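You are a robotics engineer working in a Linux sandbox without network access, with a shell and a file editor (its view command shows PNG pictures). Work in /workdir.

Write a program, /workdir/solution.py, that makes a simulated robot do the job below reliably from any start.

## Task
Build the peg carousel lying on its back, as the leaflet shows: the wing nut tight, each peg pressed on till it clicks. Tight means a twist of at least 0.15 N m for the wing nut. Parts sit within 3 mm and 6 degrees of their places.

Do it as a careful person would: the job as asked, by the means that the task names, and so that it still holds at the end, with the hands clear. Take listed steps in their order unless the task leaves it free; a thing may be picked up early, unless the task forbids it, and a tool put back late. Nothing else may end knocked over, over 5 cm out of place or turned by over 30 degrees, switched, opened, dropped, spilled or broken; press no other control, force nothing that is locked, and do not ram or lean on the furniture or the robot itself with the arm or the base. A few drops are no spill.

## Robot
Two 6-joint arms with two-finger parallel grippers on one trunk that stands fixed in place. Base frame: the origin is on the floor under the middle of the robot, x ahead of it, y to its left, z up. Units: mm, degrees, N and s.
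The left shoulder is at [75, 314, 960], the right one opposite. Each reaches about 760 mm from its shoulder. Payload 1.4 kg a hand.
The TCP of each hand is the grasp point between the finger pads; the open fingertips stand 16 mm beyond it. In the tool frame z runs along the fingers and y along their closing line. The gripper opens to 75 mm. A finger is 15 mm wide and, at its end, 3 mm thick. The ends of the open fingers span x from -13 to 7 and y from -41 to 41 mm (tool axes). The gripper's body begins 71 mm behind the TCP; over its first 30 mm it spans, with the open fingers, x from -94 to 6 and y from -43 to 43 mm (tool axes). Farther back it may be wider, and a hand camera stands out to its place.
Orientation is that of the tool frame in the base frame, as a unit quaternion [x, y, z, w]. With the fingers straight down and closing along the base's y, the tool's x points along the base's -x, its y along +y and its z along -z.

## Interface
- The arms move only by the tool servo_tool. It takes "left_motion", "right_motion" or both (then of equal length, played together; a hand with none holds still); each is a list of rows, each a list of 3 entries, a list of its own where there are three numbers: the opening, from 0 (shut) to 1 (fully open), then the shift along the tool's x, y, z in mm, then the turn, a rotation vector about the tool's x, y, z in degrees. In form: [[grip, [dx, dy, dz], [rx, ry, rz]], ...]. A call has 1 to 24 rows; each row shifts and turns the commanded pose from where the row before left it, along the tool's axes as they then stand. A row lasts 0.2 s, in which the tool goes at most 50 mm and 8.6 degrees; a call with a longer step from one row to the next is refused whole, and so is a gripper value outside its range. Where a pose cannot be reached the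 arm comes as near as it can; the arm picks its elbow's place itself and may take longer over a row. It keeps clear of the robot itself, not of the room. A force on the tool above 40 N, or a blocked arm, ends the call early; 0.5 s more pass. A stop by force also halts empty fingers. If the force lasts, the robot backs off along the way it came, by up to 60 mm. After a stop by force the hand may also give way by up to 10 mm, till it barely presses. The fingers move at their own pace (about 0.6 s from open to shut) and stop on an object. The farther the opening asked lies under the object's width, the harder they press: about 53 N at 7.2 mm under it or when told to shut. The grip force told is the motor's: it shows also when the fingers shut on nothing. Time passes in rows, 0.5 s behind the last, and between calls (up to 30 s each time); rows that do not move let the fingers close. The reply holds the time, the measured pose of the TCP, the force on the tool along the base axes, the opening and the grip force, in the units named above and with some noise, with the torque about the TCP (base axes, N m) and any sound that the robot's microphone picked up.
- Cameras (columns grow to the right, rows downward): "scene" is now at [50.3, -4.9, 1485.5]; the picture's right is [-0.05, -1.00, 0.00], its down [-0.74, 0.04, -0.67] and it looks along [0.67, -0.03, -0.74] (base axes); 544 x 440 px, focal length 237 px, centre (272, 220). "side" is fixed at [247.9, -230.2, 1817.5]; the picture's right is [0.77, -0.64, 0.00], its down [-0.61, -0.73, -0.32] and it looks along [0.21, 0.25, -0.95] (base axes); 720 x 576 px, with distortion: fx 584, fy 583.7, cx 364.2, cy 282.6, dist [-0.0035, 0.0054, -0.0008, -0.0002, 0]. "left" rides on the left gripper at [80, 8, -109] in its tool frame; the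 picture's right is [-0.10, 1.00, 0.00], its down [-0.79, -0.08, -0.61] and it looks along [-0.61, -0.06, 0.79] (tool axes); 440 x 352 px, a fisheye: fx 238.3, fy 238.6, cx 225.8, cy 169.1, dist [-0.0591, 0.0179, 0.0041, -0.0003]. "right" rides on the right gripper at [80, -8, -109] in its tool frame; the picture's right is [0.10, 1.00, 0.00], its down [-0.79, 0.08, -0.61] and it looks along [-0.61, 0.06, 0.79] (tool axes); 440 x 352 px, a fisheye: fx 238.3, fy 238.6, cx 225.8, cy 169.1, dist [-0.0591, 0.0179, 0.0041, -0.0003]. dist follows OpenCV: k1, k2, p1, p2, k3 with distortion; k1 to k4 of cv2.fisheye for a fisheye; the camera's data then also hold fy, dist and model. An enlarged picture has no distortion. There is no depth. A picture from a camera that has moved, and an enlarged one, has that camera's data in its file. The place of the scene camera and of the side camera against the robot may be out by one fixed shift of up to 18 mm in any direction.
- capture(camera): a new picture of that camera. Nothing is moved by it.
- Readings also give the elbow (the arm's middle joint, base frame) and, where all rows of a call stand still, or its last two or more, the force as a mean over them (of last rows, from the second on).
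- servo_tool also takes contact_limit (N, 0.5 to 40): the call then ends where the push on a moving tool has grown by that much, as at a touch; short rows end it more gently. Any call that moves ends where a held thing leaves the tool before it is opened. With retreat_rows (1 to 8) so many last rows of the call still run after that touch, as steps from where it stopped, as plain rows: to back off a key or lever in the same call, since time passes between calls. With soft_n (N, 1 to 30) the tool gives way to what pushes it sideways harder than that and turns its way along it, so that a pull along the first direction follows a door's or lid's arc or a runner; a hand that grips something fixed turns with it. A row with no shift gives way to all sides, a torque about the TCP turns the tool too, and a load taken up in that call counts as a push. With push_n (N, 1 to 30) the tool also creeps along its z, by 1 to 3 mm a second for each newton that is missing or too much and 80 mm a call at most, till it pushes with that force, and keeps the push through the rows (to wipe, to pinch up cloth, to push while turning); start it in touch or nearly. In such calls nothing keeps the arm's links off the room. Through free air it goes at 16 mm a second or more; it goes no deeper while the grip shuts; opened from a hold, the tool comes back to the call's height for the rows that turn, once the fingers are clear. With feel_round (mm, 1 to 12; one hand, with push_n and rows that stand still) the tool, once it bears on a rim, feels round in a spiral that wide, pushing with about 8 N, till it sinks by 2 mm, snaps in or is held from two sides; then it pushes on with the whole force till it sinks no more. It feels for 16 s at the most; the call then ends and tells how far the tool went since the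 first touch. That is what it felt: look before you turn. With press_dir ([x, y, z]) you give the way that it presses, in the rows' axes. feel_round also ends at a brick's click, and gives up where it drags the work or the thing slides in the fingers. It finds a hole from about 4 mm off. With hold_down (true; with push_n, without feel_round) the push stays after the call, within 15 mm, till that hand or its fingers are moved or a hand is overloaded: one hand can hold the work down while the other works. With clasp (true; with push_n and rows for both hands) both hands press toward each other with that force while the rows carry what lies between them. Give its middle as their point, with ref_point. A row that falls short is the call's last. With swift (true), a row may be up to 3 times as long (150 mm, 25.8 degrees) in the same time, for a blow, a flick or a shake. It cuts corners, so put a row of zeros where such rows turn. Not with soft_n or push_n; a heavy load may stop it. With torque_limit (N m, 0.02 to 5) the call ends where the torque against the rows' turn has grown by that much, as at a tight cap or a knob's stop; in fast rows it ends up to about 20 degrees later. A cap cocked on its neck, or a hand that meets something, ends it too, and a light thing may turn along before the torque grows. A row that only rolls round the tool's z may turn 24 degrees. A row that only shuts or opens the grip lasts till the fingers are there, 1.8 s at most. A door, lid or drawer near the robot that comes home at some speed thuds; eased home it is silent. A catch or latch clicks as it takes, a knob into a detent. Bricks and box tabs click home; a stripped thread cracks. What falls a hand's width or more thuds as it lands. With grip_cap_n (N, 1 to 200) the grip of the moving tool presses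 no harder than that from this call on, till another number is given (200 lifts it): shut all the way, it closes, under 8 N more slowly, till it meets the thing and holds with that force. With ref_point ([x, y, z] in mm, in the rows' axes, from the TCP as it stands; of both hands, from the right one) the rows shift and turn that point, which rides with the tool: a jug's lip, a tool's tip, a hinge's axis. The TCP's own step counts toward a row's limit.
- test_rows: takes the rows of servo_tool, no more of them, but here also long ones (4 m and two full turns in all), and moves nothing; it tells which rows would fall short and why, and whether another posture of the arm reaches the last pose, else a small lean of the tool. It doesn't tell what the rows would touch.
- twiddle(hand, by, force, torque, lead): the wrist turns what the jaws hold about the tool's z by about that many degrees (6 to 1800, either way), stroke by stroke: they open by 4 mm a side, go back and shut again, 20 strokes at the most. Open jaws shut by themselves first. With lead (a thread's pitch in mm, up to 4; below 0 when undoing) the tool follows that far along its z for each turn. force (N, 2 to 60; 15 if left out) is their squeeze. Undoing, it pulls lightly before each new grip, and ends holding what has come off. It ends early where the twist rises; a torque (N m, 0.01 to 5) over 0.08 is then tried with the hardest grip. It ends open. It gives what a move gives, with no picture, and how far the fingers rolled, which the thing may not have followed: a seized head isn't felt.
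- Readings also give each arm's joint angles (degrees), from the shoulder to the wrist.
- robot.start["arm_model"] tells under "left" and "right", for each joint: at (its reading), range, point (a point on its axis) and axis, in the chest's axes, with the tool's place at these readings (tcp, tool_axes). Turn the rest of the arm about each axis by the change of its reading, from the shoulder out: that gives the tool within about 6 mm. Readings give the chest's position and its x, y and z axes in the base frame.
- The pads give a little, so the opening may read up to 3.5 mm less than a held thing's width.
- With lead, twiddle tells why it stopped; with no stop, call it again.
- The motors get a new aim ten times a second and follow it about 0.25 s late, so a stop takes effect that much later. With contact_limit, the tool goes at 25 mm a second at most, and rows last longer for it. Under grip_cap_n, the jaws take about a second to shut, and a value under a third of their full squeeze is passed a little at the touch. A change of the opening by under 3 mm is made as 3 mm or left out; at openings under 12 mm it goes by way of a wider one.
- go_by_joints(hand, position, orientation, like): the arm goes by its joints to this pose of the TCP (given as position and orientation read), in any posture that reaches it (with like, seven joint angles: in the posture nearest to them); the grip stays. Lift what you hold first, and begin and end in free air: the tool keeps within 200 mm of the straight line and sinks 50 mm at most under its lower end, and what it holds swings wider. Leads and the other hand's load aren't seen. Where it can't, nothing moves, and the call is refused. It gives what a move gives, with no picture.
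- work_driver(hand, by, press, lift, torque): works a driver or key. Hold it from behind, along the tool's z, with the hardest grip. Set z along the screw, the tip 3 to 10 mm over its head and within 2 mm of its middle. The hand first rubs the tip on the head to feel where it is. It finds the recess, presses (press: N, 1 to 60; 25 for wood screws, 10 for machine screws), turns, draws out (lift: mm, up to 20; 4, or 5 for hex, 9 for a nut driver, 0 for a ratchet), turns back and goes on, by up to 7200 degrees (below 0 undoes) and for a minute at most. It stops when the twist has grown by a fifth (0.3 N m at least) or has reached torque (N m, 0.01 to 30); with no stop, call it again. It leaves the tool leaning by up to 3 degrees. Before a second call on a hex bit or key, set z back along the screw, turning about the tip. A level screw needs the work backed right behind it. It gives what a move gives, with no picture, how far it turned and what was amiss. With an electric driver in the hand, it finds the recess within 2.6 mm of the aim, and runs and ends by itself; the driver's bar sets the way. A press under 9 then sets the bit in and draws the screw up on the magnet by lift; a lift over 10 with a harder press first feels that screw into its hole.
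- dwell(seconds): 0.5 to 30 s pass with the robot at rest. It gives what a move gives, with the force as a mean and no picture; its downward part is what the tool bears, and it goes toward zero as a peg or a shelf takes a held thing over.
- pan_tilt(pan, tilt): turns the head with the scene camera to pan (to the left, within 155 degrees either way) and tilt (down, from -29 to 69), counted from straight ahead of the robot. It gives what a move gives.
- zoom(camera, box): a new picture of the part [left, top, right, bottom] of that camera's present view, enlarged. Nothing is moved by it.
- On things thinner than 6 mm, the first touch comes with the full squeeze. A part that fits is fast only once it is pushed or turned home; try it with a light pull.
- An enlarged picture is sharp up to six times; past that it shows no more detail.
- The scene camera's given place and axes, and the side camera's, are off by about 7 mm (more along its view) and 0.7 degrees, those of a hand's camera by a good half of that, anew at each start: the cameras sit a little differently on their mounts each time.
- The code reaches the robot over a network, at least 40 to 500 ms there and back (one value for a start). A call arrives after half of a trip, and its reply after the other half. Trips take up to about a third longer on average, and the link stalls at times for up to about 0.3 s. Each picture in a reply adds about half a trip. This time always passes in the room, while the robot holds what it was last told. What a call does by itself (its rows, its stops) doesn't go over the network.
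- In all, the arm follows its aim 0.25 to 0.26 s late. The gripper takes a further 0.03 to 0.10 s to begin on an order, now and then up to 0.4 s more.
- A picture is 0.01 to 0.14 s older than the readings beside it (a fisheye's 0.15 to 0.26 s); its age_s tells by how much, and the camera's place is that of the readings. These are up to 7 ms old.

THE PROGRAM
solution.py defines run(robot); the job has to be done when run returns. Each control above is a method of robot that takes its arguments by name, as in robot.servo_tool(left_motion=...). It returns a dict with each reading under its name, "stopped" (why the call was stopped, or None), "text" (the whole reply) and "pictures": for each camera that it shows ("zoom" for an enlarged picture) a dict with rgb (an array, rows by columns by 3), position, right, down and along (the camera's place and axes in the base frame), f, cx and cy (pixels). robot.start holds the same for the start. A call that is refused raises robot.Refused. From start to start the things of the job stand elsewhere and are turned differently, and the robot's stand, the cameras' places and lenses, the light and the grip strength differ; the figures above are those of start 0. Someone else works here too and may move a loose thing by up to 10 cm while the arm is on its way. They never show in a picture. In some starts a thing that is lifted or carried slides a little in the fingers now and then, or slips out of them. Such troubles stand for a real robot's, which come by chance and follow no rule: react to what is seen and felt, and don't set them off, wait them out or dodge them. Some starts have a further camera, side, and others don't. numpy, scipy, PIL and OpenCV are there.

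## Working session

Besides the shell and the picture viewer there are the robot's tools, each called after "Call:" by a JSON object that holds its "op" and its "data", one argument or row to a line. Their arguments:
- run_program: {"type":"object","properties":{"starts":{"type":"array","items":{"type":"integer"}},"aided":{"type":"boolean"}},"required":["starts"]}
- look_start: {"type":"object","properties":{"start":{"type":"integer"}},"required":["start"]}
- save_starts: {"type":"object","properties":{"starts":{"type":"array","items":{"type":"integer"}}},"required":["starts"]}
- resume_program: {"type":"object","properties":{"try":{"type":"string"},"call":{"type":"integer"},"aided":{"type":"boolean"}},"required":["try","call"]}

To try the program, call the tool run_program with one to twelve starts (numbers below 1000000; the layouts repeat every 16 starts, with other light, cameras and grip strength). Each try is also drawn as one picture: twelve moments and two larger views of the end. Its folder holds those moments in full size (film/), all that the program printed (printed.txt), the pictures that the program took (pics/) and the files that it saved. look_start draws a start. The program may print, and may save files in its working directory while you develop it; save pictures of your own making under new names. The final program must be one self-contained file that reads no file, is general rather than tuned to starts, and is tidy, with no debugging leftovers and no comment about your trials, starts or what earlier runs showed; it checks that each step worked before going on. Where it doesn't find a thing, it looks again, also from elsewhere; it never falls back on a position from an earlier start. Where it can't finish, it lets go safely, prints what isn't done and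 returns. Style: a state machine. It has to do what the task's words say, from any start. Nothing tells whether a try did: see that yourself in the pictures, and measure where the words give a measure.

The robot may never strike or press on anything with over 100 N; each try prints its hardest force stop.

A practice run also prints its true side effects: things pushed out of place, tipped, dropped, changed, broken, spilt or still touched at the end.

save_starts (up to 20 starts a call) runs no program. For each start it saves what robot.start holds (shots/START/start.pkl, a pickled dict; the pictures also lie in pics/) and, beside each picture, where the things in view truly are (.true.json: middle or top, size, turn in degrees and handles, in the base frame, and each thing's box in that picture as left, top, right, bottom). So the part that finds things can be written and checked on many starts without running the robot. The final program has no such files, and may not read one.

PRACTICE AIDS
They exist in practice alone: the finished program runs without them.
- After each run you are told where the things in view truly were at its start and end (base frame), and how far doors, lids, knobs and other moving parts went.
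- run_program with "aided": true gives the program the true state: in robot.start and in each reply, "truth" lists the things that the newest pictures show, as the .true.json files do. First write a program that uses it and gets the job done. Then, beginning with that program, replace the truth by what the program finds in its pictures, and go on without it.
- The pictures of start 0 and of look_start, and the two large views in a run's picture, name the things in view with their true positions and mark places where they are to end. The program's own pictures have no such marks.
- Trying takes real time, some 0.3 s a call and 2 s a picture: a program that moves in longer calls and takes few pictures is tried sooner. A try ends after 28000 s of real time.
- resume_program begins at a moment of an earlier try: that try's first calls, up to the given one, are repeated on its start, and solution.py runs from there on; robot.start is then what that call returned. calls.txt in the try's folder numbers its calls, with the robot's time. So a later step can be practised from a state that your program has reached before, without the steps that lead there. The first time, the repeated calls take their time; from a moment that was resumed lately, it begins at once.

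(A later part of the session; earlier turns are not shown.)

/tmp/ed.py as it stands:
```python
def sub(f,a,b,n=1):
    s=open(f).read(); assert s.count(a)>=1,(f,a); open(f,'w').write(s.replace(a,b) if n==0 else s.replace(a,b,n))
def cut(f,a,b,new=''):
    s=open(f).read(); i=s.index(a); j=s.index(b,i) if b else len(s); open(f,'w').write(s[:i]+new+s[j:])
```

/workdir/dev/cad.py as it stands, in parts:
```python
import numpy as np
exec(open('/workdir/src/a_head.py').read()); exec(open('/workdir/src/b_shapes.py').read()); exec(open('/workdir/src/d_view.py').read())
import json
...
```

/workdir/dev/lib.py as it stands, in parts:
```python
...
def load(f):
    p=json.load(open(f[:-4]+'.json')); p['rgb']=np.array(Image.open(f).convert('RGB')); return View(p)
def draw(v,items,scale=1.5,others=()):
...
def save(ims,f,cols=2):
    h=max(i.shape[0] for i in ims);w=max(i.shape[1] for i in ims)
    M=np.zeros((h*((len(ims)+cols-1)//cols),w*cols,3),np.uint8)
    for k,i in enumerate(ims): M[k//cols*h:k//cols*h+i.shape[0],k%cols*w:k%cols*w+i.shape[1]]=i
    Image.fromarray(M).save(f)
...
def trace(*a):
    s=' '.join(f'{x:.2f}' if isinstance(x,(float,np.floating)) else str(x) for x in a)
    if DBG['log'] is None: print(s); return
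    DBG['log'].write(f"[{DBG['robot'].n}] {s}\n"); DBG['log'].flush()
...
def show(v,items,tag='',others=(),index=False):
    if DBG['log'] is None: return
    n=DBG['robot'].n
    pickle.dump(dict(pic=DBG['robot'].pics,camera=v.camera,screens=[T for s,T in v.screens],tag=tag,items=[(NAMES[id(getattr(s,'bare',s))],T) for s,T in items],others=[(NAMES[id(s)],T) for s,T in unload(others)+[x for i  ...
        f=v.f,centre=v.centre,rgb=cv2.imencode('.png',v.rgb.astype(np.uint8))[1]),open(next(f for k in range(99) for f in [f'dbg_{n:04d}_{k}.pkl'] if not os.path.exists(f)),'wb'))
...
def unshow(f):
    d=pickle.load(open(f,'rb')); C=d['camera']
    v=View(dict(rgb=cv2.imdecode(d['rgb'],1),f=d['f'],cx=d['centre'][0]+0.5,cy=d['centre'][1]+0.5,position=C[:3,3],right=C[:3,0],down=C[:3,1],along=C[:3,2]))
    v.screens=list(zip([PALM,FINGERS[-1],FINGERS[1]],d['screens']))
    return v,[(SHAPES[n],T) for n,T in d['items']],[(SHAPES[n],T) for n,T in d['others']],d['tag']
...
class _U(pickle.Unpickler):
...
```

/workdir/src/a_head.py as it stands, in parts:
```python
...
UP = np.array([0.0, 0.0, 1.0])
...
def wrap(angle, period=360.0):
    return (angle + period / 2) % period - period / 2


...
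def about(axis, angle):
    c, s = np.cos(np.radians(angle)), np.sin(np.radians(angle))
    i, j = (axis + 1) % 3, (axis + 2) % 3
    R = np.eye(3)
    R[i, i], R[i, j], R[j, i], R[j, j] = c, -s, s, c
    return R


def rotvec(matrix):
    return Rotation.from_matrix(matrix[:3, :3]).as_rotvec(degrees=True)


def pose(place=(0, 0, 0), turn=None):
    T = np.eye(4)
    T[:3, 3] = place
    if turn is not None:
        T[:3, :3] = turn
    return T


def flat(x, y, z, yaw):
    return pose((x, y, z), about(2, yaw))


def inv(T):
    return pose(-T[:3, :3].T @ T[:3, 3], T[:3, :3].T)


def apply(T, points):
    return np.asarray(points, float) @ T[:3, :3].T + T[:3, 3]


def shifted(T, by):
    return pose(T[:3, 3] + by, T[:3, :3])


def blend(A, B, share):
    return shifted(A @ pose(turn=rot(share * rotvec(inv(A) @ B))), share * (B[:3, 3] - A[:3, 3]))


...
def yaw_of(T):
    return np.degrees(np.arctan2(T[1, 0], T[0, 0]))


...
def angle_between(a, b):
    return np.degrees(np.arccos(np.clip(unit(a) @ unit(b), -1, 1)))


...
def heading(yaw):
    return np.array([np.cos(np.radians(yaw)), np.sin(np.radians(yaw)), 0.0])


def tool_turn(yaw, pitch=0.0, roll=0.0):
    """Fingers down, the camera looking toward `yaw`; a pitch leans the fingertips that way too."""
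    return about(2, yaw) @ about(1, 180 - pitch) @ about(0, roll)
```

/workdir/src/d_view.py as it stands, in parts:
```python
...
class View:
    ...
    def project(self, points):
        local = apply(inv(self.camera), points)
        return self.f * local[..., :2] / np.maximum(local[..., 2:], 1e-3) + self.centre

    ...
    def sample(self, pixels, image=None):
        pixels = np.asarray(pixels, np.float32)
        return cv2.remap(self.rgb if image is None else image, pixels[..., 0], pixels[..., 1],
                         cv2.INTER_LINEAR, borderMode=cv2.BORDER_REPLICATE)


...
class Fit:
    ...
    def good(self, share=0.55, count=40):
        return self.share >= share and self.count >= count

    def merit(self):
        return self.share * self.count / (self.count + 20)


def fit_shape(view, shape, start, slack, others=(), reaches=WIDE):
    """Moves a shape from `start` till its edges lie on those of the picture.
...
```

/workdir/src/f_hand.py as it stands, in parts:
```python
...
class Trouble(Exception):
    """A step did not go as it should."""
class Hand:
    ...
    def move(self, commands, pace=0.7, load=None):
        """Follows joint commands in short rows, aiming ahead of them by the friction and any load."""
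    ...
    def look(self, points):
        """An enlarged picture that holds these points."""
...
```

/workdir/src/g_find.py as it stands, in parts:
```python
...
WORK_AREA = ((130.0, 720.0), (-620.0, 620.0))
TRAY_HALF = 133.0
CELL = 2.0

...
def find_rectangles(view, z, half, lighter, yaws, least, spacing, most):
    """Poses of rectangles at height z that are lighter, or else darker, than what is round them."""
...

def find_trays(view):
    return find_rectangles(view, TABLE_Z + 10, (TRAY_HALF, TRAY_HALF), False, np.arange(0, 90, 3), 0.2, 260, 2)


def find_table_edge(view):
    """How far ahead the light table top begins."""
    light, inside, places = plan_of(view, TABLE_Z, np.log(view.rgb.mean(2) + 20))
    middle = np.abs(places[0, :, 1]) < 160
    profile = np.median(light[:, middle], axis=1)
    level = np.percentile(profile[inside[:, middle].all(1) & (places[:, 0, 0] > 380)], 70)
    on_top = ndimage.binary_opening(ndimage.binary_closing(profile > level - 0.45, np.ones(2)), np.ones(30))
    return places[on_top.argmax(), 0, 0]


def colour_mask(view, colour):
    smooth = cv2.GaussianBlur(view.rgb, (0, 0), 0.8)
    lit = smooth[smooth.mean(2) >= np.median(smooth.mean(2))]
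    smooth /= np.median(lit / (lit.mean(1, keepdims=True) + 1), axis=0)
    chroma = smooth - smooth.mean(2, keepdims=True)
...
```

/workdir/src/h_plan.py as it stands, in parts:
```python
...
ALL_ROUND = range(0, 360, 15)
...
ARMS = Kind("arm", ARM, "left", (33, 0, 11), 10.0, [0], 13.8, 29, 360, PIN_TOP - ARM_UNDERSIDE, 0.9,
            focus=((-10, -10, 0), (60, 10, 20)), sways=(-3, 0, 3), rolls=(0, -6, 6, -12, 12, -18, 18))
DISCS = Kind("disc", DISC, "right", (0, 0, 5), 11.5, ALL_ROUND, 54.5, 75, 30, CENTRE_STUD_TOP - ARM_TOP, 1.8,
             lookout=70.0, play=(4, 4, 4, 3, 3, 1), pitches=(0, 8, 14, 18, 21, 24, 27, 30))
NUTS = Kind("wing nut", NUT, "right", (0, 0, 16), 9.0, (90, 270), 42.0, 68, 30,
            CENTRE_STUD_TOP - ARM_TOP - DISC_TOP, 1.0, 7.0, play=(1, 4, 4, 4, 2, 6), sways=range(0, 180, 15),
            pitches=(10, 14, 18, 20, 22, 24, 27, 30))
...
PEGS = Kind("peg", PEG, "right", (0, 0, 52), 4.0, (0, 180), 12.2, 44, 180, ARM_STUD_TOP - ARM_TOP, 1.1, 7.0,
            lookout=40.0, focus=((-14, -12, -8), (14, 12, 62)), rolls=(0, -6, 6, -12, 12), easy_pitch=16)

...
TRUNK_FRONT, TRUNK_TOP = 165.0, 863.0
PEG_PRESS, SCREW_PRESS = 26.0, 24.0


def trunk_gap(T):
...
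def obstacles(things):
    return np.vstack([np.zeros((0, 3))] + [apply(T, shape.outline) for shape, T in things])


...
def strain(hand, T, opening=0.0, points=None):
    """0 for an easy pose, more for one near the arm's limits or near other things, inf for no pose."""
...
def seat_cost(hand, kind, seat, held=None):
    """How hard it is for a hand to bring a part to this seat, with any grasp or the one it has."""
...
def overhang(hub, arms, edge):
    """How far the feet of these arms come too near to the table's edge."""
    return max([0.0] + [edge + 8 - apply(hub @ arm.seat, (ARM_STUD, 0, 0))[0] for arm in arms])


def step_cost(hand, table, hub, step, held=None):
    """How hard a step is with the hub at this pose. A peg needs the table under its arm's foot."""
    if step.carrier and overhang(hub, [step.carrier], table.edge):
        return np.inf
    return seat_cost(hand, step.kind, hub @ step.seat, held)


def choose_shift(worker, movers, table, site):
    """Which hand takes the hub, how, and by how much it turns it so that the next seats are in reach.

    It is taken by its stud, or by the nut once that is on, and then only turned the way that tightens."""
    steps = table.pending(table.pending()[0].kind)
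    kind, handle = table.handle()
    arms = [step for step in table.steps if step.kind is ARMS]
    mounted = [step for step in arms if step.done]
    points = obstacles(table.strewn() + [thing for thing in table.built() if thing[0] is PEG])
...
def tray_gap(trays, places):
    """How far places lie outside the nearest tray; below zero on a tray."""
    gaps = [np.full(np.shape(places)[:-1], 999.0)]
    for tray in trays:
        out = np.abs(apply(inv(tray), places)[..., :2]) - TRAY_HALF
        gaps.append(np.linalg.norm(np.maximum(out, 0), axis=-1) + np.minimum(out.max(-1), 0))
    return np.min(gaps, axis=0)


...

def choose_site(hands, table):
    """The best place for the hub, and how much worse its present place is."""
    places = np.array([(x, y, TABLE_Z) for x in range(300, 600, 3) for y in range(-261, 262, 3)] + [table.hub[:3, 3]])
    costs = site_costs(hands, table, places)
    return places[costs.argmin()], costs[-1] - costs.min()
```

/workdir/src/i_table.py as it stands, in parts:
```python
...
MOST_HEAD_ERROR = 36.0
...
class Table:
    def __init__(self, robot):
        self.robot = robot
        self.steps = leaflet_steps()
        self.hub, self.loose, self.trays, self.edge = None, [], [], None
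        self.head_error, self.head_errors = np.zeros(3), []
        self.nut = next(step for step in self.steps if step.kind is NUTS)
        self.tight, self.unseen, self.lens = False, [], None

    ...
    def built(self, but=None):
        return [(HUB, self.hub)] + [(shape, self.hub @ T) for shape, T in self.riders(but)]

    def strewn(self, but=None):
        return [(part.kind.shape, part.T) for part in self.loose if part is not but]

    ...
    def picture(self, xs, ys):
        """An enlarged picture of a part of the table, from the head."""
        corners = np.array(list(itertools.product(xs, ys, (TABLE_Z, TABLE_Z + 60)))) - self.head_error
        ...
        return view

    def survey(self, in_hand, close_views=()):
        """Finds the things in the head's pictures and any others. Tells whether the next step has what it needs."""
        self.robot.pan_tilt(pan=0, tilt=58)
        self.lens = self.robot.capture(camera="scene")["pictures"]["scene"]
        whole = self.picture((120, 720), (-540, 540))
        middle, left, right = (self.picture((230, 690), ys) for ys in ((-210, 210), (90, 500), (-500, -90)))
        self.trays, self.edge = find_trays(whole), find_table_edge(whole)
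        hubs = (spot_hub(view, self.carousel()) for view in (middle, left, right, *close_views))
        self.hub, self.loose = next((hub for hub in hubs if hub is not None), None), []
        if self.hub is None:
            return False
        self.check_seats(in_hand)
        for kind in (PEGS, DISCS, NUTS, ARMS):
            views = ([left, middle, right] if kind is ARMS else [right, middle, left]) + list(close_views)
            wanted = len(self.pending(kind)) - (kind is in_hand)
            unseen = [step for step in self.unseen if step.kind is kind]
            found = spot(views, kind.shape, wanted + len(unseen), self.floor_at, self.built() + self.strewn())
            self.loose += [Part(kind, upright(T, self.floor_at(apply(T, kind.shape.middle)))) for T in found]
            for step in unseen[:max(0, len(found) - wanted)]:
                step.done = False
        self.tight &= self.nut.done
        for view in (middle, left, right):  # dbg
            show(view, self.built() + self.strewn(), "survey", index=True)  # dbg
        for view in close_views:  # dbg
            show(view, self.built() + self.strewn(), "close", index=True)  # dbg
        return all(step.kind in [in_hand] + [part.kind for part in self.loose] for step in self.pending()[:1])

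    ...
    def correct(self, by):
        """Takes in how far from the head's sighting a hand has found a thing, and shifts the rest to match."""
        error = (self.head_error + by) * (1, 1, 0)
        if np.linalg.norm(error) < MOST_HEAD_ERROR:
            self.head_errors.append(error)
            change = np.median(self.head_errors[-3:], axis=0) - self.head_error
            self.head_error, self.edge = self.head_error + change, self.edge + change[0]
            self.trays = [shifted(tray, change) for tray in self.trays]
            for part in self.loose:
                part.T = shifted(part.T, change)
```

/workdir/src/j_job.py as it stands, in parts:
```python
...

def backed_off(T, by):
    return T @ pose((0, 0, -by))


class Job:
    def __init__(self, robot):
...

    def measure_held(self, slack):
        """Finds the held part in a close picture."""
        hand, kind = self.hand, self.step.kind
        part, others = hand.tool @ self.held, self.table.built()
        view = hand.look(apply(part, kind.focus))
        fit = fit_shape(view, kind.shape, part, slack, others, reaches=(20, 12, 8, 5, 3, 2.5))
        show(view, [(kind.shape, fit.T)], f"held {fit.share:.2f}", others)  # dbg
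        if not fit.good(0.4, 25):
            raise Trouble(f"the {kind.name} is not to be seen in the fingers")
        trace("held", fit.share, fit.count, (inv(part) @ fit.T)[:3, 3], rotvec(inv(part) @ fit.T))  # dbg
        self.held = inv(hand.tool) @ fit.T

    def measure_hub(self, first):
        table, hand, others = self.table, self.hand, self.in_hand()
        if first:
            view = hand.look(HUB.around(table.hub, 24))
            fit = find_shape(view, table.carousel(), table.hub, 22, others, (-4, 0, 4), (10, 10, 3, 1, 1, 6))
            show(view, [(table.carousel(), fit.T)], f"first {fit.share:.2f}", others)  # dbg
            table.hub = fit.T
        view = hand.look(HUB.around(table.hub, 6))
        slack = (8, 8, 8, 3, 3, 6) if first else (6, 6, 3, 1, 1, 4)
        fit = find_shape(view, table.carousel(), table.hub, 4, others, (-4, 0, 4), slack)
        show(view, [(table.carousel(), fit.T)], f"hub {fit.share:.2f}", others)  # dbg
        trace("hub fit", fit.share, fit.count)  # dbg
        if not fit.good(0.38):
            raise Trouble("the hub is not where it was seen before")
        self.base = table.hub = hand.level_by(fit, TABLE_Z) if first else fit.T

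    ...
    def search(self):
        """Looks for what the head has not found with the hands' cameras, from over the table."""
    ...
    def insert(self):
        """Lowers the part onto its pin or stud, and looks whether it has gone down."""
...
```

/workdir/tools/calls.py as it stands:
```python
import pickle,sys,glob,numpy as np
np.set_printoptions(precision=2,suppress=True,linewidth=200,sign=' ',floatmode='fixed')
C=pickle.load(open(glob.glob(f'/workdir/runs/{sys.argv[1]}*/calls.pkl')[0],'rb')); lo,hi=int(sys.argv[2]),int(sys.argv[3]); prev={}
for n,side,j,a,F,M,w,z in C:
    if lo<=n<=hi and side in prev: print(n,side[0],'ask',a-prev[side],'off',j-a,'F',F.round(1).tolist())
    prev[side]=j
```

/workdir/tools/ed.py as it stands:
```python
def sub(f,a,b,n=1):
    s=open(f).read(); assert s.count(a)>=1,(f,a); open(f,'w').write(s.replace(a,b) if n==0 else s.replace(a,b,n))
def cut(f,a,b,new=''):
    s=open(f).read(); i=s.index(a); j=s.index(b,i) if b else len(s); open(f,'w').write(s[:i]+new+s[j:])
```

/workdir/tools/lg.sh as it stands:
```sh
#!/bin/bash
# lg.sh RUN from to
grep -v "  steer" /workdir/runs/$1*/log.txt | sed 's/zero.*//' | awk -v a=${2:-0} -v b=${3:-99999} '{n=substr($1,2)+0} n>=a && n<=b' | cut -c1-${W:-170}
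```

```bash
cd /workdir && W=150 tools/lg.sh 039_start82 320 335 | grep -v -E "spot|seated|reset|hub fit"; grep -E "^\[(33[3-9]|34[0-9]|35[0-7])\]" runs/039_start82/log.txt | cut -c1-140 | head -30; python tools/calls.py 039_start82 336 346; echo; grep -E "^\[(19[4-9]|20[0-9]|21[0-9])\]" runs/039_start78/log.txt | cut -c1-120 | head -32;  python tools/calls.py 039_start78 195 209
```

```text
[323] sight 0.87 310 raw [-1.4 -4.3 -1.2] now [-1.9 -4.2] 0.00 
[323] grasp disc [ 552.4 -372.3] 0.00 [ 0.  0. 45.]
[326] sight 0.59 296 raw [ 19.3 -23.3  -1.8] now [ 19.9 -23.4] -10.58 
[333]   steer [13.2 -2.6  3.1] -0.49 3.12 [-2.8  0.4  0. ]
[334]   steer [13.8 -2.3  2.8] -0.47 3.25 [-3.   0.2  0. ]
[335]   steer [ 9.1 -2.9 -2.6] 0.25 2.93 [-2.4  0.6  0. ]
[336]   steer [12.4 -2.   2.9] -0.47 2.81 [-2.6  0.1  0. ]
[337]   steer [11.6 -2.1 -1. ] -0.00 2.93 [-2.8  0.2  0. ]
[338]   steer [13.  -2.8  3.4] -0.52 2.70 [-2.8  0.4  0. ]
[339]   steer [10.1 -1.1 -3.8] 0.32 2.82 [-2.7 -0.1  0. ]
[340]   steer [12.9 -2.9 -0.1] -0.12 2.68 [-3.1  0.4  0. ]
[342]   steer [ 11.7  -1.7 -12. ] 1.23 2.61 [-3.7  0.1  0. ]
[343]   steer [  7.8  -1.6 -10.9] 1.17 2.40 [-2.8  0.2  0. ]
[344]   steer [  8.3  -1.1 -10.6] 1.12 2.46 [-2.8  0.   0. ]
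[345]   steer [  7.2  -0.9 -11.9] 1.27 2.47 [-2.7 -0.   0. ]
[346]   steer [  6.9  -0.2 -10.5] 1.11 2.32 [-2.5 -0.2  0. ]
[347]   steer [  5.2   0.1 -10.6] 1.13 2.08 [-2.1 -0.3  0. ]
[348]   steer [  6.1   0.1 -10.8] 1.15 2.18 [-2.3 -0.3  0. ]
[349]   steer [  3.6   0.3 -13.3] 1.46 2.33 [-1.9 -0.3  0. ]
[350]   steer [  5.    0.  -10.4] 1.12 2.27 [-2.  -0.2 -0. ]
[351]   steer [  4.8   0.2 -11.5] 1.24 2.25 [-2.  -0.3  0. ]
[352]   steer [ 6.8  0.2 -9.8] 1.03 2.53 [-2.4 -0.4  0. ]
[353]   steer [ 7.3  0.1 -9.9] 1.04 2.90 [-2.5 -0.3 -0. ]
[354]   steer [ 6.9 -0.2 -9.9] 1.05 2.82 [-2.4 -0.2  0. ]
[355]   steer [ 7.5 -0.4 -9.4] 0.99 2.73 [-2.5 -0.2  0. ]
[356] grasp error [ 4.1  6.6 -9.3] [ 1.3 -0.  -0.3]
[357] width 0.00
[357] TROUBLE the fingers have missed the disc
[357] STATE recover
336 r ask [-0.23  0.83 -0.79  0.65 -0.00  0.00] off [ 0.12  0.50 -0.54  0.37  0.11  0.12] F [6.6, -1.2, 0.9]
337 r ask [ 0.00 -0.50  0.54 -0.37 -0.00  0.00] off [ 0.03 -0.67  0.92 -0.33  0.01 -0.07] F [-7.1, 0.7, 0.3]
338 r ask [ 0.00  0.67 -0.92  0.33 -0.00  0.00] off [ 0.08  1.70 -2.83  1.80  0.08  0.07] F [5.4, 0.0, 1.1]
339 r ask [-0.23 -1.70  2.83 -1.80 -0.00  0.00] off [ 0.11 -0.39 -0.30  0.23  0.09 -0.00] F [-7.9, 1.0, 1.0]
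340 r ask [ 0.00  0.39  0.30 -0.23 -0.36 -0.00] off [ 0.06  1.15 -2.55  1.94  0.06 -0.05] F [-3.2, -0.3, -0.3]
341 r ask [-0.17 -1.15  2.55 -1.94 -0.00  0.00] off [ 0.12  0.46 -0.45  0.58  0.16  0.05] F [-1.5, 0.7, 1.0]
342 r ask [-0.12  1.17  0.45 -2.21 -0.21  0.23] off [ 0.09 -2.32  1.86  0.37  0.20 -0.09] F [-7.8, 1.8, 3.3]
343 r ask [-0.00  2.32 -1.86 -0.37 -0.00  0.00] off [ 0.14 -0.58 -1.41  1.31  0.30  0.09] F [4.6, 0.0, 4.4]
344 r ask [-0.23  0.58  1.41 -1.31 -0.50  0.00] off [ 0.22 -0.99 -0.50  0.84  0.65 -0.01] F [5.1, -0.1, 4.5]
345 r ask [-0.22  0.99  0.50 -0.84 -0.65  0.00] off [ 0.18 -1.43  0.07  0.36  0.56 -0.03] F [-1.3, 0.8, 2.6]
346 r ask [-0.18  1.43 -0.07 -0.36 -0.56  0.00] off [ 0.03 -0.61 -1.33  0.97  0.31 -0.10] F [4.1, -0.3, 3.8]

[194] hub fit 0.64 824
[194] measure off [ 5.8  1.4 13.8] [-0.1 -0.5  2.7] base 738.60 [0.  0.4] TRUE [ 6.2  1.4 14. ] tilt 0 zero [ 0.   1.2  
[194] landing [4.5 1.2] [-0.2 -0.1  2.7]
[195]   steer [ 3.  -4.4  6.5] -0.73 0.41 [-0.5  0.3  0. ]
[196]   steer [ 0.3 -2.5  1.6] -0.17 0.57 [-0.3  0.5  0. ]
[197]   steer [-0.1 -1.3  2.4] -0.27 0.69 [0.  0.3 0. ]
[198]   steer [-2.4  1.6 -2.4] 0.25 0.29 [0.4 0.2 0. ]
[199]   steer [-3.   0.7 -2.2] 0.22 0.58 [0.4 0.5 0. ]
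[200]   steer [-1.9  0.2 -2.1] 0.23 0.85 [0.1 0.4 0. ]
[201]   steer [ 1.4 -0.8 -2. ] 0.25 0.80 [-0.5 -0.1  0. ]
[202]   steer [ 0.8 -1.9  0.5] -0.05 0.17 [-0.4  0.2  0. ]
[203]   steer [ 0.9 -1.   0.2] -0.01 0.26 [-0.3  0.   0. ]
[204]   steer [-0.4  0.3  0.9] -0.11 0.27 [0.2 0.  0. ]
[205]   steer [-0.2  0.   1. ] -0.12 0.32 [0.1 0.  0. ]
[206]   steer [ 0.1 -0.4 -0.6] 0.07 0.27 [-0.1  0.1  0. ]
[207]   steer [-1.9  2.1 -3.3] 0.35 0.23 [ 0.4 -0.   0. ]
[208]   steer [-1.   1.  -2.7] 0.29 0.30 [ 0.1 -0.   0. ]
[210] held 0.73 70 [-0.1  0.   0.2] [-0.1 -0.2  0.1]
[211] hub fit 0.67 877
[211] measure off [-0.8 -0.1  7.7] [-0.2  1.1  2.8] base 738.74 [0.1 0.6] TRUE [0.3 0.2 6. ] tilt 2 zero [ 0.   1.2  0.6
[211] landing [0.5 0.2] [-0.1  0.8  2.8]
[212]   steer [ 3.2 -4.   2.7] -0.29 0.17 [-0.9  0.2  0. ]
[213]   steer [-0.  -0.2  2.9] -0.35 0.17 [0.3 0.1 0. ]
[214]   steer [-2.1  1.7 -1.4] 0.14 0.12 [0.5 0.1 0. ]
[215]   steer [ 1.  -0.8 -0.8] 0.10 0.10 [-0.4 -0.   0. ]
[216]   steer [ 0.3 -0.2  0.6] -0.07 0.15 [-0. -0.  0.]
[217] held 0.81 96 [ 0.1 -0.  -0.1] [ 0.2  0.2 -0.1]
[218] hub fit 0.66 839
[218] measure off [ 4.7  1.1 13.3] [0.1 0.3 1.9] base 740.68 [-0.3  0.9] TRUE [ 3.7  1.2 10.9] tilt 1 zero [ 0.   1.2  0
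[218] landing [3.5 0.8] [0.  0.6 1.9]
[219]   steer [ 3.  -3.9  6.1] -0.70 0.20 [-0.5  0.2  0. ]
195 l ask [-0.16 -2.11  2.95 -0.86  0.68  2.45] off [ 0.13  0.55  1.06 -0.59  0.02 -0.18] F [-0.3, 0.5, -1.1]
196 l ask [ 0.00 -0.31 -0.84 -0.00  0.00  0.00] off [ 0.07 -0.30  0.95 -0.37 -0.04 -0.11] F [0.6, -0.2, -0.2]
197 l ask [ 0.00  0.00  0.00 -0.29  0.50  0.00] off [ 0.03  0.10  0.01 -0.03 -0.17  0.10] F [2.1, -3.1, 0.0]
198 l ask [-0.23  0.20 -0.96  0.82 -0.31  0.00] off [ 0.13 -0.13 -0.25 -0.24  0.10 -0.03] F [-2.5, 3.0, 0.0]
199 l ask [-0.00  0.00  0.25 -0.00  0.00  0.00] off [ 0.10  0.19 -0.58  0.30 -0.06 -0.04] F [2.6, -3.6, 0.1]
200 l ask [-0.00  0.00  0.00  0.40  0.53  0.00] off [ 0.10 -0.26  0.51 -0.54 -0.10 -0.00] F [1.7, 0.3, -1.8]
201 l ask [-0.00 -0.00  0.00  0.13  0.39  0.00] off [-0.01  0.05 -0.14  0.66  0.08 -0.04] F [-3.9, 3.6, 0.1]
202 l ask [-0.31  0.00  0.21 -0.70 -0.93  0.00] off [ 0.08  0.02  0.34  0.08 -0.12  0.01] F [-3.9, 3.6, -0.2]
203 l ask [-0.00  0.00  0.00 -0.38  0.24  0.00] off [ 0.03  0.02 -0.13  0.39  0.11  0.05] F [0.3, 0.0, 0.5]
204 l ask [-0.00 -0.00  0.00 -0.28 -0.00  0.00] off [ 0.01  0.07  0.05 -0.24 -0.01 -0.06] F [0.2, -0.8, 0.2]
205 l ask [ 0.00  0.00  0.00  0.19 -0.00  0.00] off [ 0.02  0.09 -0.16 -0.01  0.05  0.01] F [2.1, -2.2, -0.2]
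206 l ask [ 0.00  0.00  0.00  0.14 -0.00  0.00] off [-0.02 -0.09 -0.22  0.30 -0.08  0.01] F [-2.2, 2.1, -0.3]
207 l ask [-0.00 -0.00  0.00 -0.13 -0.00  0.00] off [-0.03 -0.06 -0.45  0.01  0.03 -0.01] F [1.6, -2.2, 0.5]
208 l ask [ 0.00 -0.00  0.56  0.00 -0.00  0.00] off [ 0.04 -0.11 -0.22  0.01  0.08 -0.02] F [-6.0, 4.8, -0.4]
209 l ask [ 0.00  0.19  0.22 -0.00 -0.30  0.00] off [-0.01  0.06  1.76 -0.10 -0.10  0.06] F [-1.0, 1.8, -0.4]
```

```bash
cd /workdir && cat > /tmp/yw.py <<'E'
import re,glob,numpy as np,sys
for d in sorted(glob.glob('runs/039_start*')):
    L=open(d+'/log.txt').read().split('\n'); out=[]; fresh=False; st=None; arm=[]
    calls=open(d+'/calls.txt').read().split('\n')
    for i,l in enumerate(L):
        if 'STATE' in l: st=l.split('STATE ')[1]
        if st=='survey' and 'STATE' in l: fresh=True
        g=re.search(r'\] sight (\S+) .*now \[(.*?)\] (\S+) zero \[(.*)\]',l)
        if g and st=='locate' and fresh: out.append(f"{float(g[3]):.1f}({float(g[4].split()[5]):.1f})"); fresh=False
        g=re.search(r'arm fit (\S+) \d+ \[(.*?)\] (\S+)',l)
        if g and st=='look_down': arm.append(','.join('%.0f'%float(x) for x in g[2].split()))
    print(d[9:],' '.join(out),'| arm',' '.join(arm))
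E
python /tmp/yw.py; python - <<'E'
import sys,glob; sys.path.insert(0,'/workdir/dev')
from lib import *
fs=sorted(glob.glob('runs/039_start76/dbg_00[01]*.pkl'))
ims=[unshow(f)[0].rgb.astype(np.uint8) for f in fs[1:4]]
save(ims,'v/a.png',3)
E
```

```text
start64 -1.7(-0.0) -3.1(-2.7) -2.9(-2.8) -2.0(-3.2) -1.9(-3.3) | arm 1,6 -0,6 0,6 0,0 0,0 1,2 1,-1 -3,2
start71 -4.9(0.0) -0.2(2.8) 0.0(2.8) -3.8(-1.0) -3.8(-1.0) -3.5(-1.0) -3.7(-1.0) | arm 3,10 0,-5 -4,-0 -0,5 -1,13 0,-0 0,-1 -0,0
start72 -1.9(-0.2) -1.2(-0.2) | arm 0,5 1,2 2,5 -2,3 -0,6 1,3
start74 -1.4(0.1) 0.9(-0.4) 0.7(-0.5) 0.9(-0.3) | arm -2,-4 2,4 2,-3 -1,-10 4,-4 -1,-2 1,-6
start76 -2.5(-0.2) -0.8(2.4) -0.8(2.4) -1.7(3.1) | arm 
start77 -0.2(0.1) 0.8(0.1) | arm -4,1 1,3 4,-1 -0,-2 1,3 6,-3
start78 -1.4(-0.1) 0.8(3.1) 0.8(3.1) -0.9(-0.9) | arm -0,-2 1,5 -1,5 -0,-4 2,3 -0,3
start81 -1.1(0.0) 1.6(1.3) | arm 2,0 -0,3 -1,4 1,4 2,4 -1,6
start82 0.7(-0.1) 0.5(0.3) -1.2(1.8) | arm 2,2 -0,3 1,4 0,1 0,-1 -1,0
start85 1.0(0.2) -2.3(0.4) -2.1(0.4) -2.1(0.4) -2.1(0.3) | arm -1,-1 1,3 2,5 -0,-1 3,3 -2,4
start86 2.9(0.3) -1.3(2.5) -1.3(2.5) 0.6(1.7) | arm -1,3 -1,0 -1,1 -0,-3 -1,3 -1,-0
start95 1.3(-0.1) 2.3(-0.9) | arm 1,-1 -0,0 -2,1 -2,-7 -0,-4 1,1
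```

View /workdir/v/a.png

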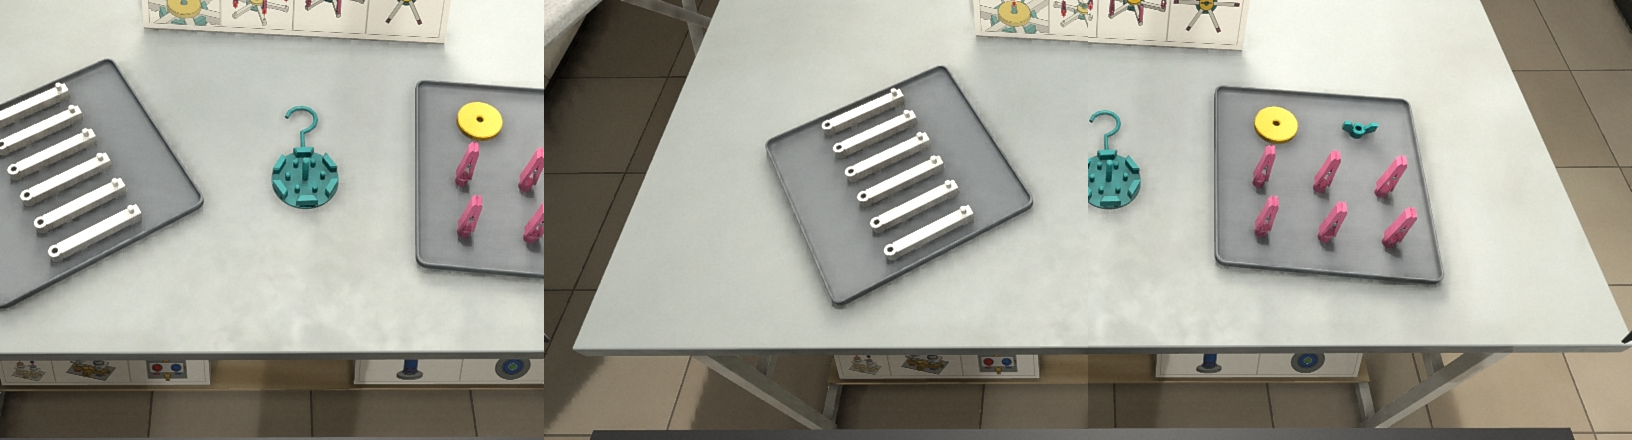

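```bash
cd /workdir && W=150 tools/lg.sh 039_start64 708 775 | grep -E "arm fit|measure off|TROUBLE|landing|entered"; python - <<'E'
import sys,glob; sys.path.insert(0,'/workdir/dev')
from lib import *
ims=[]
for f in sorted(glob.glob('runs/039_start64/dbg_07[0-7]*.pkl')):
    v,items,others,tag=unshow(f)
    if tag.startswith('arm'):
        im=draw(v,items,0.9,others); cv2.putText(im,f'{f[-10:-6]} {tag}',(4,14),0,0.5,(255,0,0),1); ims.append(im)
save(ims[:8],'v/a.png',4)
E
```

```text
[714] arm fit 0.81 111 [0.3 6. ] 3.21
[714] measure off [-2.8  8.7 49.5] [ 0.7  1.3 -3.2] base 739.00 [0. 0.] TRUE [-1.9  8.  50.6] tilt 1 
[723] arm fit 0.43 79 [ 0.1 -0.1] -0.44
[723] TROUBLE an arm is not where it was seen before
[742] arm fit 0.89 112 [0.4 0.4] -0.03
[742] measure off [-2.8  8.4 50.7] [ 0.3  0.9 -3. ] base 739.00 [0. 0.] TRUE [-3.3  8.2 51.6] tilt 1 
[747] arm fit 0.44 75 [-0.   0.3] -0.24
[747] TROUBLE an arm is not where it was seen before
```

View /workdir/v/a.png

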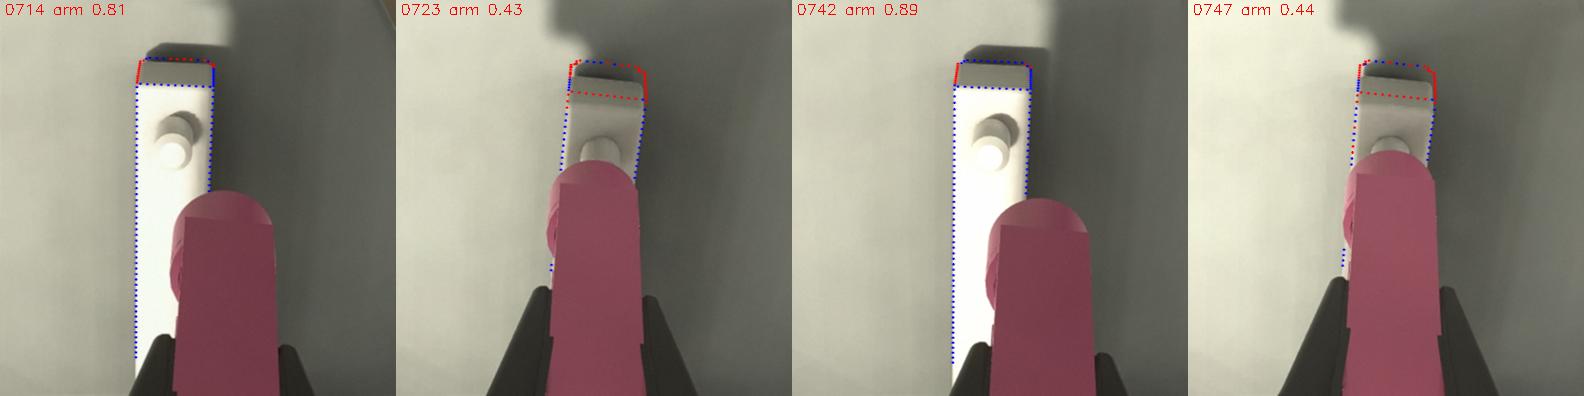

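```bash
cd /workdir && cat > /tmp/ae.py <<'E'
import sys,glob,re; sys.path.insert(0,'/workdir/dev')
from lib import *
def vec(s): return np.array([float(x) for x in s.split()])
R=[]
for d in sorted(glob.glob('runs/039_start*')+glob.glob('runs/037_start7[2479]')):
    L=open(d+'/log.txt').read().split('\n'); st=None
    for i,l in enumerate(L):
        if 'STATE' in l: st=l.split('STATE ')[1]
        if 'arm fit' in l and st=='align':
            g=re.search(r'measure off \[(.*?)\].*TRUE \[(.*?)\]',L[i+1])
            if not g: continue
            n=int(l[1:l.index(']')]); v,items,others,tag=unshow(sorted(glob.glob(f'{d}/dbg_{n:04d}_*.pkl'))[0]); T=items[0][1]
            peg=others[0][1]; m,t=vec(g[1]),vec(g[2])
            off=(inv(T@pose((96,0,ARM_TOP)))@peg); sg=1 if abs(yaw_of(off))<90 else -1
            score=lambda f:f.count*(2*f.share-1)
            f0=fit_shape(v,ARM,T,(.2,2,.1,.1,.1,2),others,(5,3,2.5))
            f1=max((fit_shape(v,ARM,T@pose((a,0,0)),(1.5,2,.1,.1,.1,2),others,(8,5,3,2.5)) for a in (0,-2.5,2.5)),key=score)
            da=(inv(T)@f1.T)[0,3]; cam=apply(inv(T),v.camera[:3,3])[0]-96
            R.append((score(f0),score(f1),da,sg*(t-m)[0],(t-m)[2],cam,sg*(t-m)[1]))
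R=np.array(R); np.save('/tmp/ae.npy',R)
for name,s in (('cam outside',R[:,5]>0),('cam inside',R[:,5]<0)):
    A=R[s]; print(name,len(A),'err mean/sd',A[:,3].mean().round(2),A[:,3].std().round(2),'across sd',A[:,6].std().round(2))
    for th in (-99,5,10,15,25):
        use=A[:,1]-A[:,0]>th; e=A[:,3]+use*A[:,2]; print('  th',th,use.sum(),e.mean().round(2),e.std().round(2),np.abs(e).max().round(1))
    X=np.c_[np.ones(len(A)),A[:,2],A[:,4]]; c=np.linalg.lstsq(X,A[:,3],rcond=None)[0]; print('  regress',c.round(2).tolist(),(A[:,3]-X@c).std().round(2))
E
time python /tmp/ae.py
```

```text
cam outside 56 err mean/sd 0.31 1.2 across sd 0.62
  th -99 56 0.28 0.93 2.3
  th 5 19 0.26 0.9 2.2
  th 10 11 0.2 1.03 2.5
  th 15 4 0.23 1.09 2.5
  th 25 2 0.22 1.09 2.5
  regress [0.2, -0.69, 0.36] 0.78
cam inside 85 err mean/sd -0.63 1.79 across sd 1.46
  th -99 85 -1.15 1.83 6.8
  th 5 31 -0.68 1.44 4.6
  th 10 15 -0.54 1.41 4.0
  th 15 7 -0.47 1.58 4.2
  th 25 0 -0.63 1.79 4.3
  regress [-1.12, -0.58, -0.15] 1.53
real	0m12.676s
user	0m12.717s
sys	0m0.096s
```

```bash
cd /workdir && python - <<'E'
import sys; sys.path.insert(0,'tools')
from ed import *
G,H,I,J='src/g_find.py','src/h_plan.py','src/i_table.py','src/j_job.py'
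sub(G,'TRAY_HALF = 133.0\n','TRAY_HALF, TRAY_CORNER, TRAY_RIM = 132.5, 10.0, 12.0\n')
cut(G,'def find_trays(view):','def find_table_edge','''def find_trays(view):
    """The trays' poses, each set midway between its sides, and how many times too large they look."""
    light = np.log(cv2.GaussianBlur(view.rgb.mean(2), (0, 0), 0.7) + 20)
    out, along = np.meshgrid(np.arange(100, 166, 0.5), np.arange(-100, 101, 4.0), indexing="ij")
    trays, halves = [], []
    for T in find_rectangles(view, TABLE_Z, (TRAY_HALF, TRAY_HALF), False, np.arange(0, 90, 3), 0.2, 260, 2):
        sides = []
        for side in (T @ flat(0, 0, 0, yaw) for yaw in (0, 90, 180, 270)):
            height = TRAY_RIM * (apply(inv(side), view.camera[:3, 3])[0] < TRAY_HALF)
            points = apply(side, np.dstack([out, along, np.full(out.shape, height)]))
            profile = np.percentile(view.sample(view.project(points), light), 25, axis=1)
            sides.append(out[ndimage.gaussian_filter1d(profile, 3, order=1).argmax(), 0])
        trays.append(T @ pose(((sides[0] - sides[2]) / 2, (sides[1] - sides[3]) / 2, 0)))
        halves.append(np.mean(sides))
    return trays, np.clip(np.mean(halves or TRAY_HALF) / TRAY_HALF, 0.96, 1.04)


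''')
sub(H,'''        out = np.abs(apply(inv(tray), places)[..., :2]) - TRAY_HALF
        gaps.append(np.linalg.norm(np.maximum(out, 0), axis=-1) + np.minimum(out.max(-1), 0))''',
'''        out = np.abs(apply(inv(tray), places)[..., :2]) - TRAY_HALF + TRAY_CORNER
        gaps.append(np.linalg.norm(np.maximum(out, 0), axis=-1) + np.minimum(out.max(-1), 0) - TRAY_CORNER)''')
cut(H,'def step_cost(','def choose_shift','''def outer_end(hub, step):
    """Where the part of a step ends on the side away from the hub's middle."""
    return apply(hub @ step.seat, (ARM_LENGTH * (step.kind is ARMS), 0, 0))


def step_cost(hand, table, hub, step, held=None):
    """How hard a step is with the hub at this pose.

    An arm must not come down on a tray, a peg needs the table under its arm's foot, and places
    where a step has failed are better left."""
    if step.carrier and overhang(hub, [step.carrier], table.edge):
        return np.inf
    end = outer_end(hub, step)
    cost = 1.2 * max(0, 9 - tray_gap(table.trays, end)) * (step.kind is ARMS)
    cost += 4 * sum(np.linalg.norm(end - place) < 30 for place in table.awkward)
    return cost + seat_cost(hand, step.kind, hub @ step.seat, held)


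''')
sub(H,'lookout=40.0, focus=((-14, -12, -8), (14, 12, 62)), rolls=(0, -6, 6, -12, 12), easy_pitch=16)',
 'lookout=40.0, focus=((-14, -12, -8), (14, 12, 62)), sways=range(0, 180, 20), rolls=(0, -6, 6, -12, 12),\n            easy_pitch=16)')
sub(H,'''def choose_site(hands, table):''','''def choose_shove(hand, table):
    """Where the shut fingers begin to push the left tray outward, and by how much they move."""
    tray = max(table.trays, key=lambda T: T[1, 3])
    outward = heading(90 + wrap(yaw_of(tray), 90))
    tips = tray[:3, 3] - outward * (TRAY_HALF + RUN_UP) + 5 * UP
    way, points = outward * (RUN_UP + SHOVE), obstacles(table.strewn() + table.built())
    poses = [backed_off(pose(tips, tool_turn(yaw, pitch)), FINGER_TIP) for yaw in ALL_ROUND for pitch in (0, 10, 20, 30)]
    costs = [strain(hand, T, 0, points) + strain(hand, shifted(T, way)) + angle_between(-UP, T[:3, 2]) / 10
             for T in poses]
    return poses[np.argmin(costs)] if np.isfinite(min(costs)) else None, way


def choose_site(hands, table):''')
sub(H,'PEG_PRESS, SCREW_PRESS = 26.0, 24.0\n','PEG_PRESS, SCREW_PRESS = 26.0, 24.0\nLEAST_ROOM, RUN_UP, SHOVE, FINGER_TIP = 138.0, 22.0, 32.0, 16.0\n')
sub(J,'''def backed_off(T, by):
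    return T @ pose((0, 0, -by))


''','')
sub('src/a_head.py','def blend(A, B','''def backed_off(T, by):
    return T @ pose((0, 0, -by))


def blend(A, B''')
sub(I,'self.tight, self.unseen, self.lens = False, [], None','self.tight, self.unseen, self.awkward, self.lens = False, [], [], None')
sub(I,'''        middle, left, right = (self.picture((230, 690), ys) for ys in ((-210, 210), (90, 500), (-500, -90)))
        self.trays, self.edge = find_trays(whole), find_table_edge(whole)
''','''        rise = (whole.camera[2, 3] - TABLE_Z) * (1 / find_trays(whole)[1] - 1) * UP
        self.head_error, whole.camera = self.head_error + rise, shifted(whole.camera, rise)
        self.trays, self.edge = find_trays(whole)[0], find_table_edge(whole)
        middle, left, right = (self.picture((230, 690), ys) for ys in ((-210, 210), (90, 500), (-500, -90)))
''')
sub(I,'''        error = (self.head_error + by) * (1, 1, 0)
        if np.linalg.norm(error) < MOST_HEAD_ERROR:
            self.head_errors.append(error)
            change = np.median(self.head_errors[-3:], axis=0) - self.head_error
''','''        if np.linalg.norm((self.head_error + by)[:2]) < MOST_HEAD_ERROR:
            self.head_errors.append(self.head_error + by)
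            change = (np.median(self.head_errors[-3:], axis=0) - self.head_error) * (1, 1, 0)
''')
cut(J,'    def measure_held(self, slack):','    def measure_hub','''    def measure_held(self, slack):
        """Finds the held part in a close picture, also where it has slid or swung between the pads."""
        hand, kind = self.hand, self.step.kind
        part, others = hand.tool @ self.held, self.table.built()
        view = hand.look(apply(part, kind.focus))
        fit = fit_shape(view, kind.shape, part, slack, others, (20, 12, 8, 5, 3, 2.5))
        if not fit.good(kind.likeness):
            view = hand.look(np.vstack([apply(hand.tool @ slide @ self.held, kind.focus) for slide in SLIDES]) * 0.5
                             + np.tile(apply(part, kind.focus), (len(SLIDES), 1)) * 0.5)
            fits = [fit_shape(view, kind.shape, hand.tool @ slide @ self.held, kind.play, others, (12, 8, 5, 3, 2.5))
                    for slide in SLIDES]
            fit = max([fit] + fits, key=Fit.merit)
        show(view, [(kind.shape, fit.T)], f"held {fit.share:.2f}", others)  # dbg
        if not fit.good(kind.likeness - 0.15, 25):
            raise Trouble(f"the {kind.name} is not to be seen in the fingers")
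        trace("held", fit.share, fit.count, (inv(part) @ fit.T)[:3, 3], rotvec(inv(part) @ fit.T))  # dbg
        self.held = inv(hand.tool) @ fit.T

''')
E
cat > /tmp/hd.py <<'E'
import sys,glob,re; sys.path.insert(0,'/workdir/dev')
from lib import *
K={id(k.shape):k for k in (ARMS,DISCS,NUTS,PEGS)}
ims=[]
for s,n in ((74,280),(74,299),(86,280),(86,302),(71,127),(71,145)):
    d=f'runs/039_start{s}'; v,items,others,tag=unshow(sorted(glob.glob(f'{d}/dbg_{n:04d}_*.pkl'))[0]); kind=K[id(items[0][0])]
    import lib
    ck=[f for f in sorted(glob.glob(d+'/ck_*.pkl')) if int(f[-8:-4])<n][-1]; job=lib._U(open(ck,'rb')).load()[0]
    tool=v.screens[0][1]; t=time.time()
    S=[pose((x,0,z),about(1,a)) for x in (0,-4,4,-8,8,-12,12) for z in (0,-4,4) for a in (0,-8,8)]
    fits=[fit_shape(v,kind.shape,tool@sl@job.held,kind.play,others,(12,8,5,3,2.5)) for sl in S]
    o=np.argsort([-f.merit() for f in fits]); f=fits[o[0]]; D=inv(tool)@f.T@inv(job.held)
    print(s,n,kind.name,'%.1fs'%(time.time()-t),[round(fits[k].share,2) for k in o[:14]],D[:3,3],rotvec(D))
    ims.append(draw(v,[(kind.shape,f.T)],0.6,others))
save(ims,'v/a.png',6)
E
python /tmp/hd.py
```

```text
74 280 disc 3.1s [0.6, 0.6, 0.6, 0.6, 0.6, 0.6, 0.6, 0.6, 0.6, 0.6, 0.42, 0.42, 0.42, 0.42] [-6.6 -0.3 -0.1] [ 0.2 -0.5 -0. ]
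74 299 disc 3.1s [0.57, 0.57, 0.56, 0.56, 0.56, 0.56, 0.56, 0.56, 0.56, 0.56, 0.56, 0.55, 0.4, 0.4] [-8.7 -0.3 -0.1] [ 0.1 -0.6  0.1]
86 280 arm 2.1s [0.97, 0.97, 0.97, 0.97, 0.97, 0.97, 0.97, 0.97, 0.97, 0.97, 0.97, 0.97, 0.97, 0.97] [10.6  0.5 -5.8] [-0.3 -4.4 -0.2]
86 302 arm 1.9s [0.98, 0.98, 0.98, 0.98, 0.98, 0.98, 0.98, 0.98, 0.98, 0.98, 0.98, 0.98, 0.98, 0.98] [10.3 -0.3 -3.4] [-1.8 -6.8  0.5]
71 127 arm 1.6s [0.93, 0.93, 0.93, 0.93, 0.93, 0.93, 0.93, 0.93, 0.93, 0.93, 0.93, 0.93, 0.93, 0.93] [-4.8  0.2  0.4] [ 0.1  0.1 -0.3]
71 145 arm 1.9s [0.93, 0.92, 0.92, 0.92, 0.92, 0.92, 0.92, 0.92, 0.92, 0.92, 0.92, 0.92, 0.92, 0.44] [-4.8  0.   0.5] [0.3 0.1 0. ]
```

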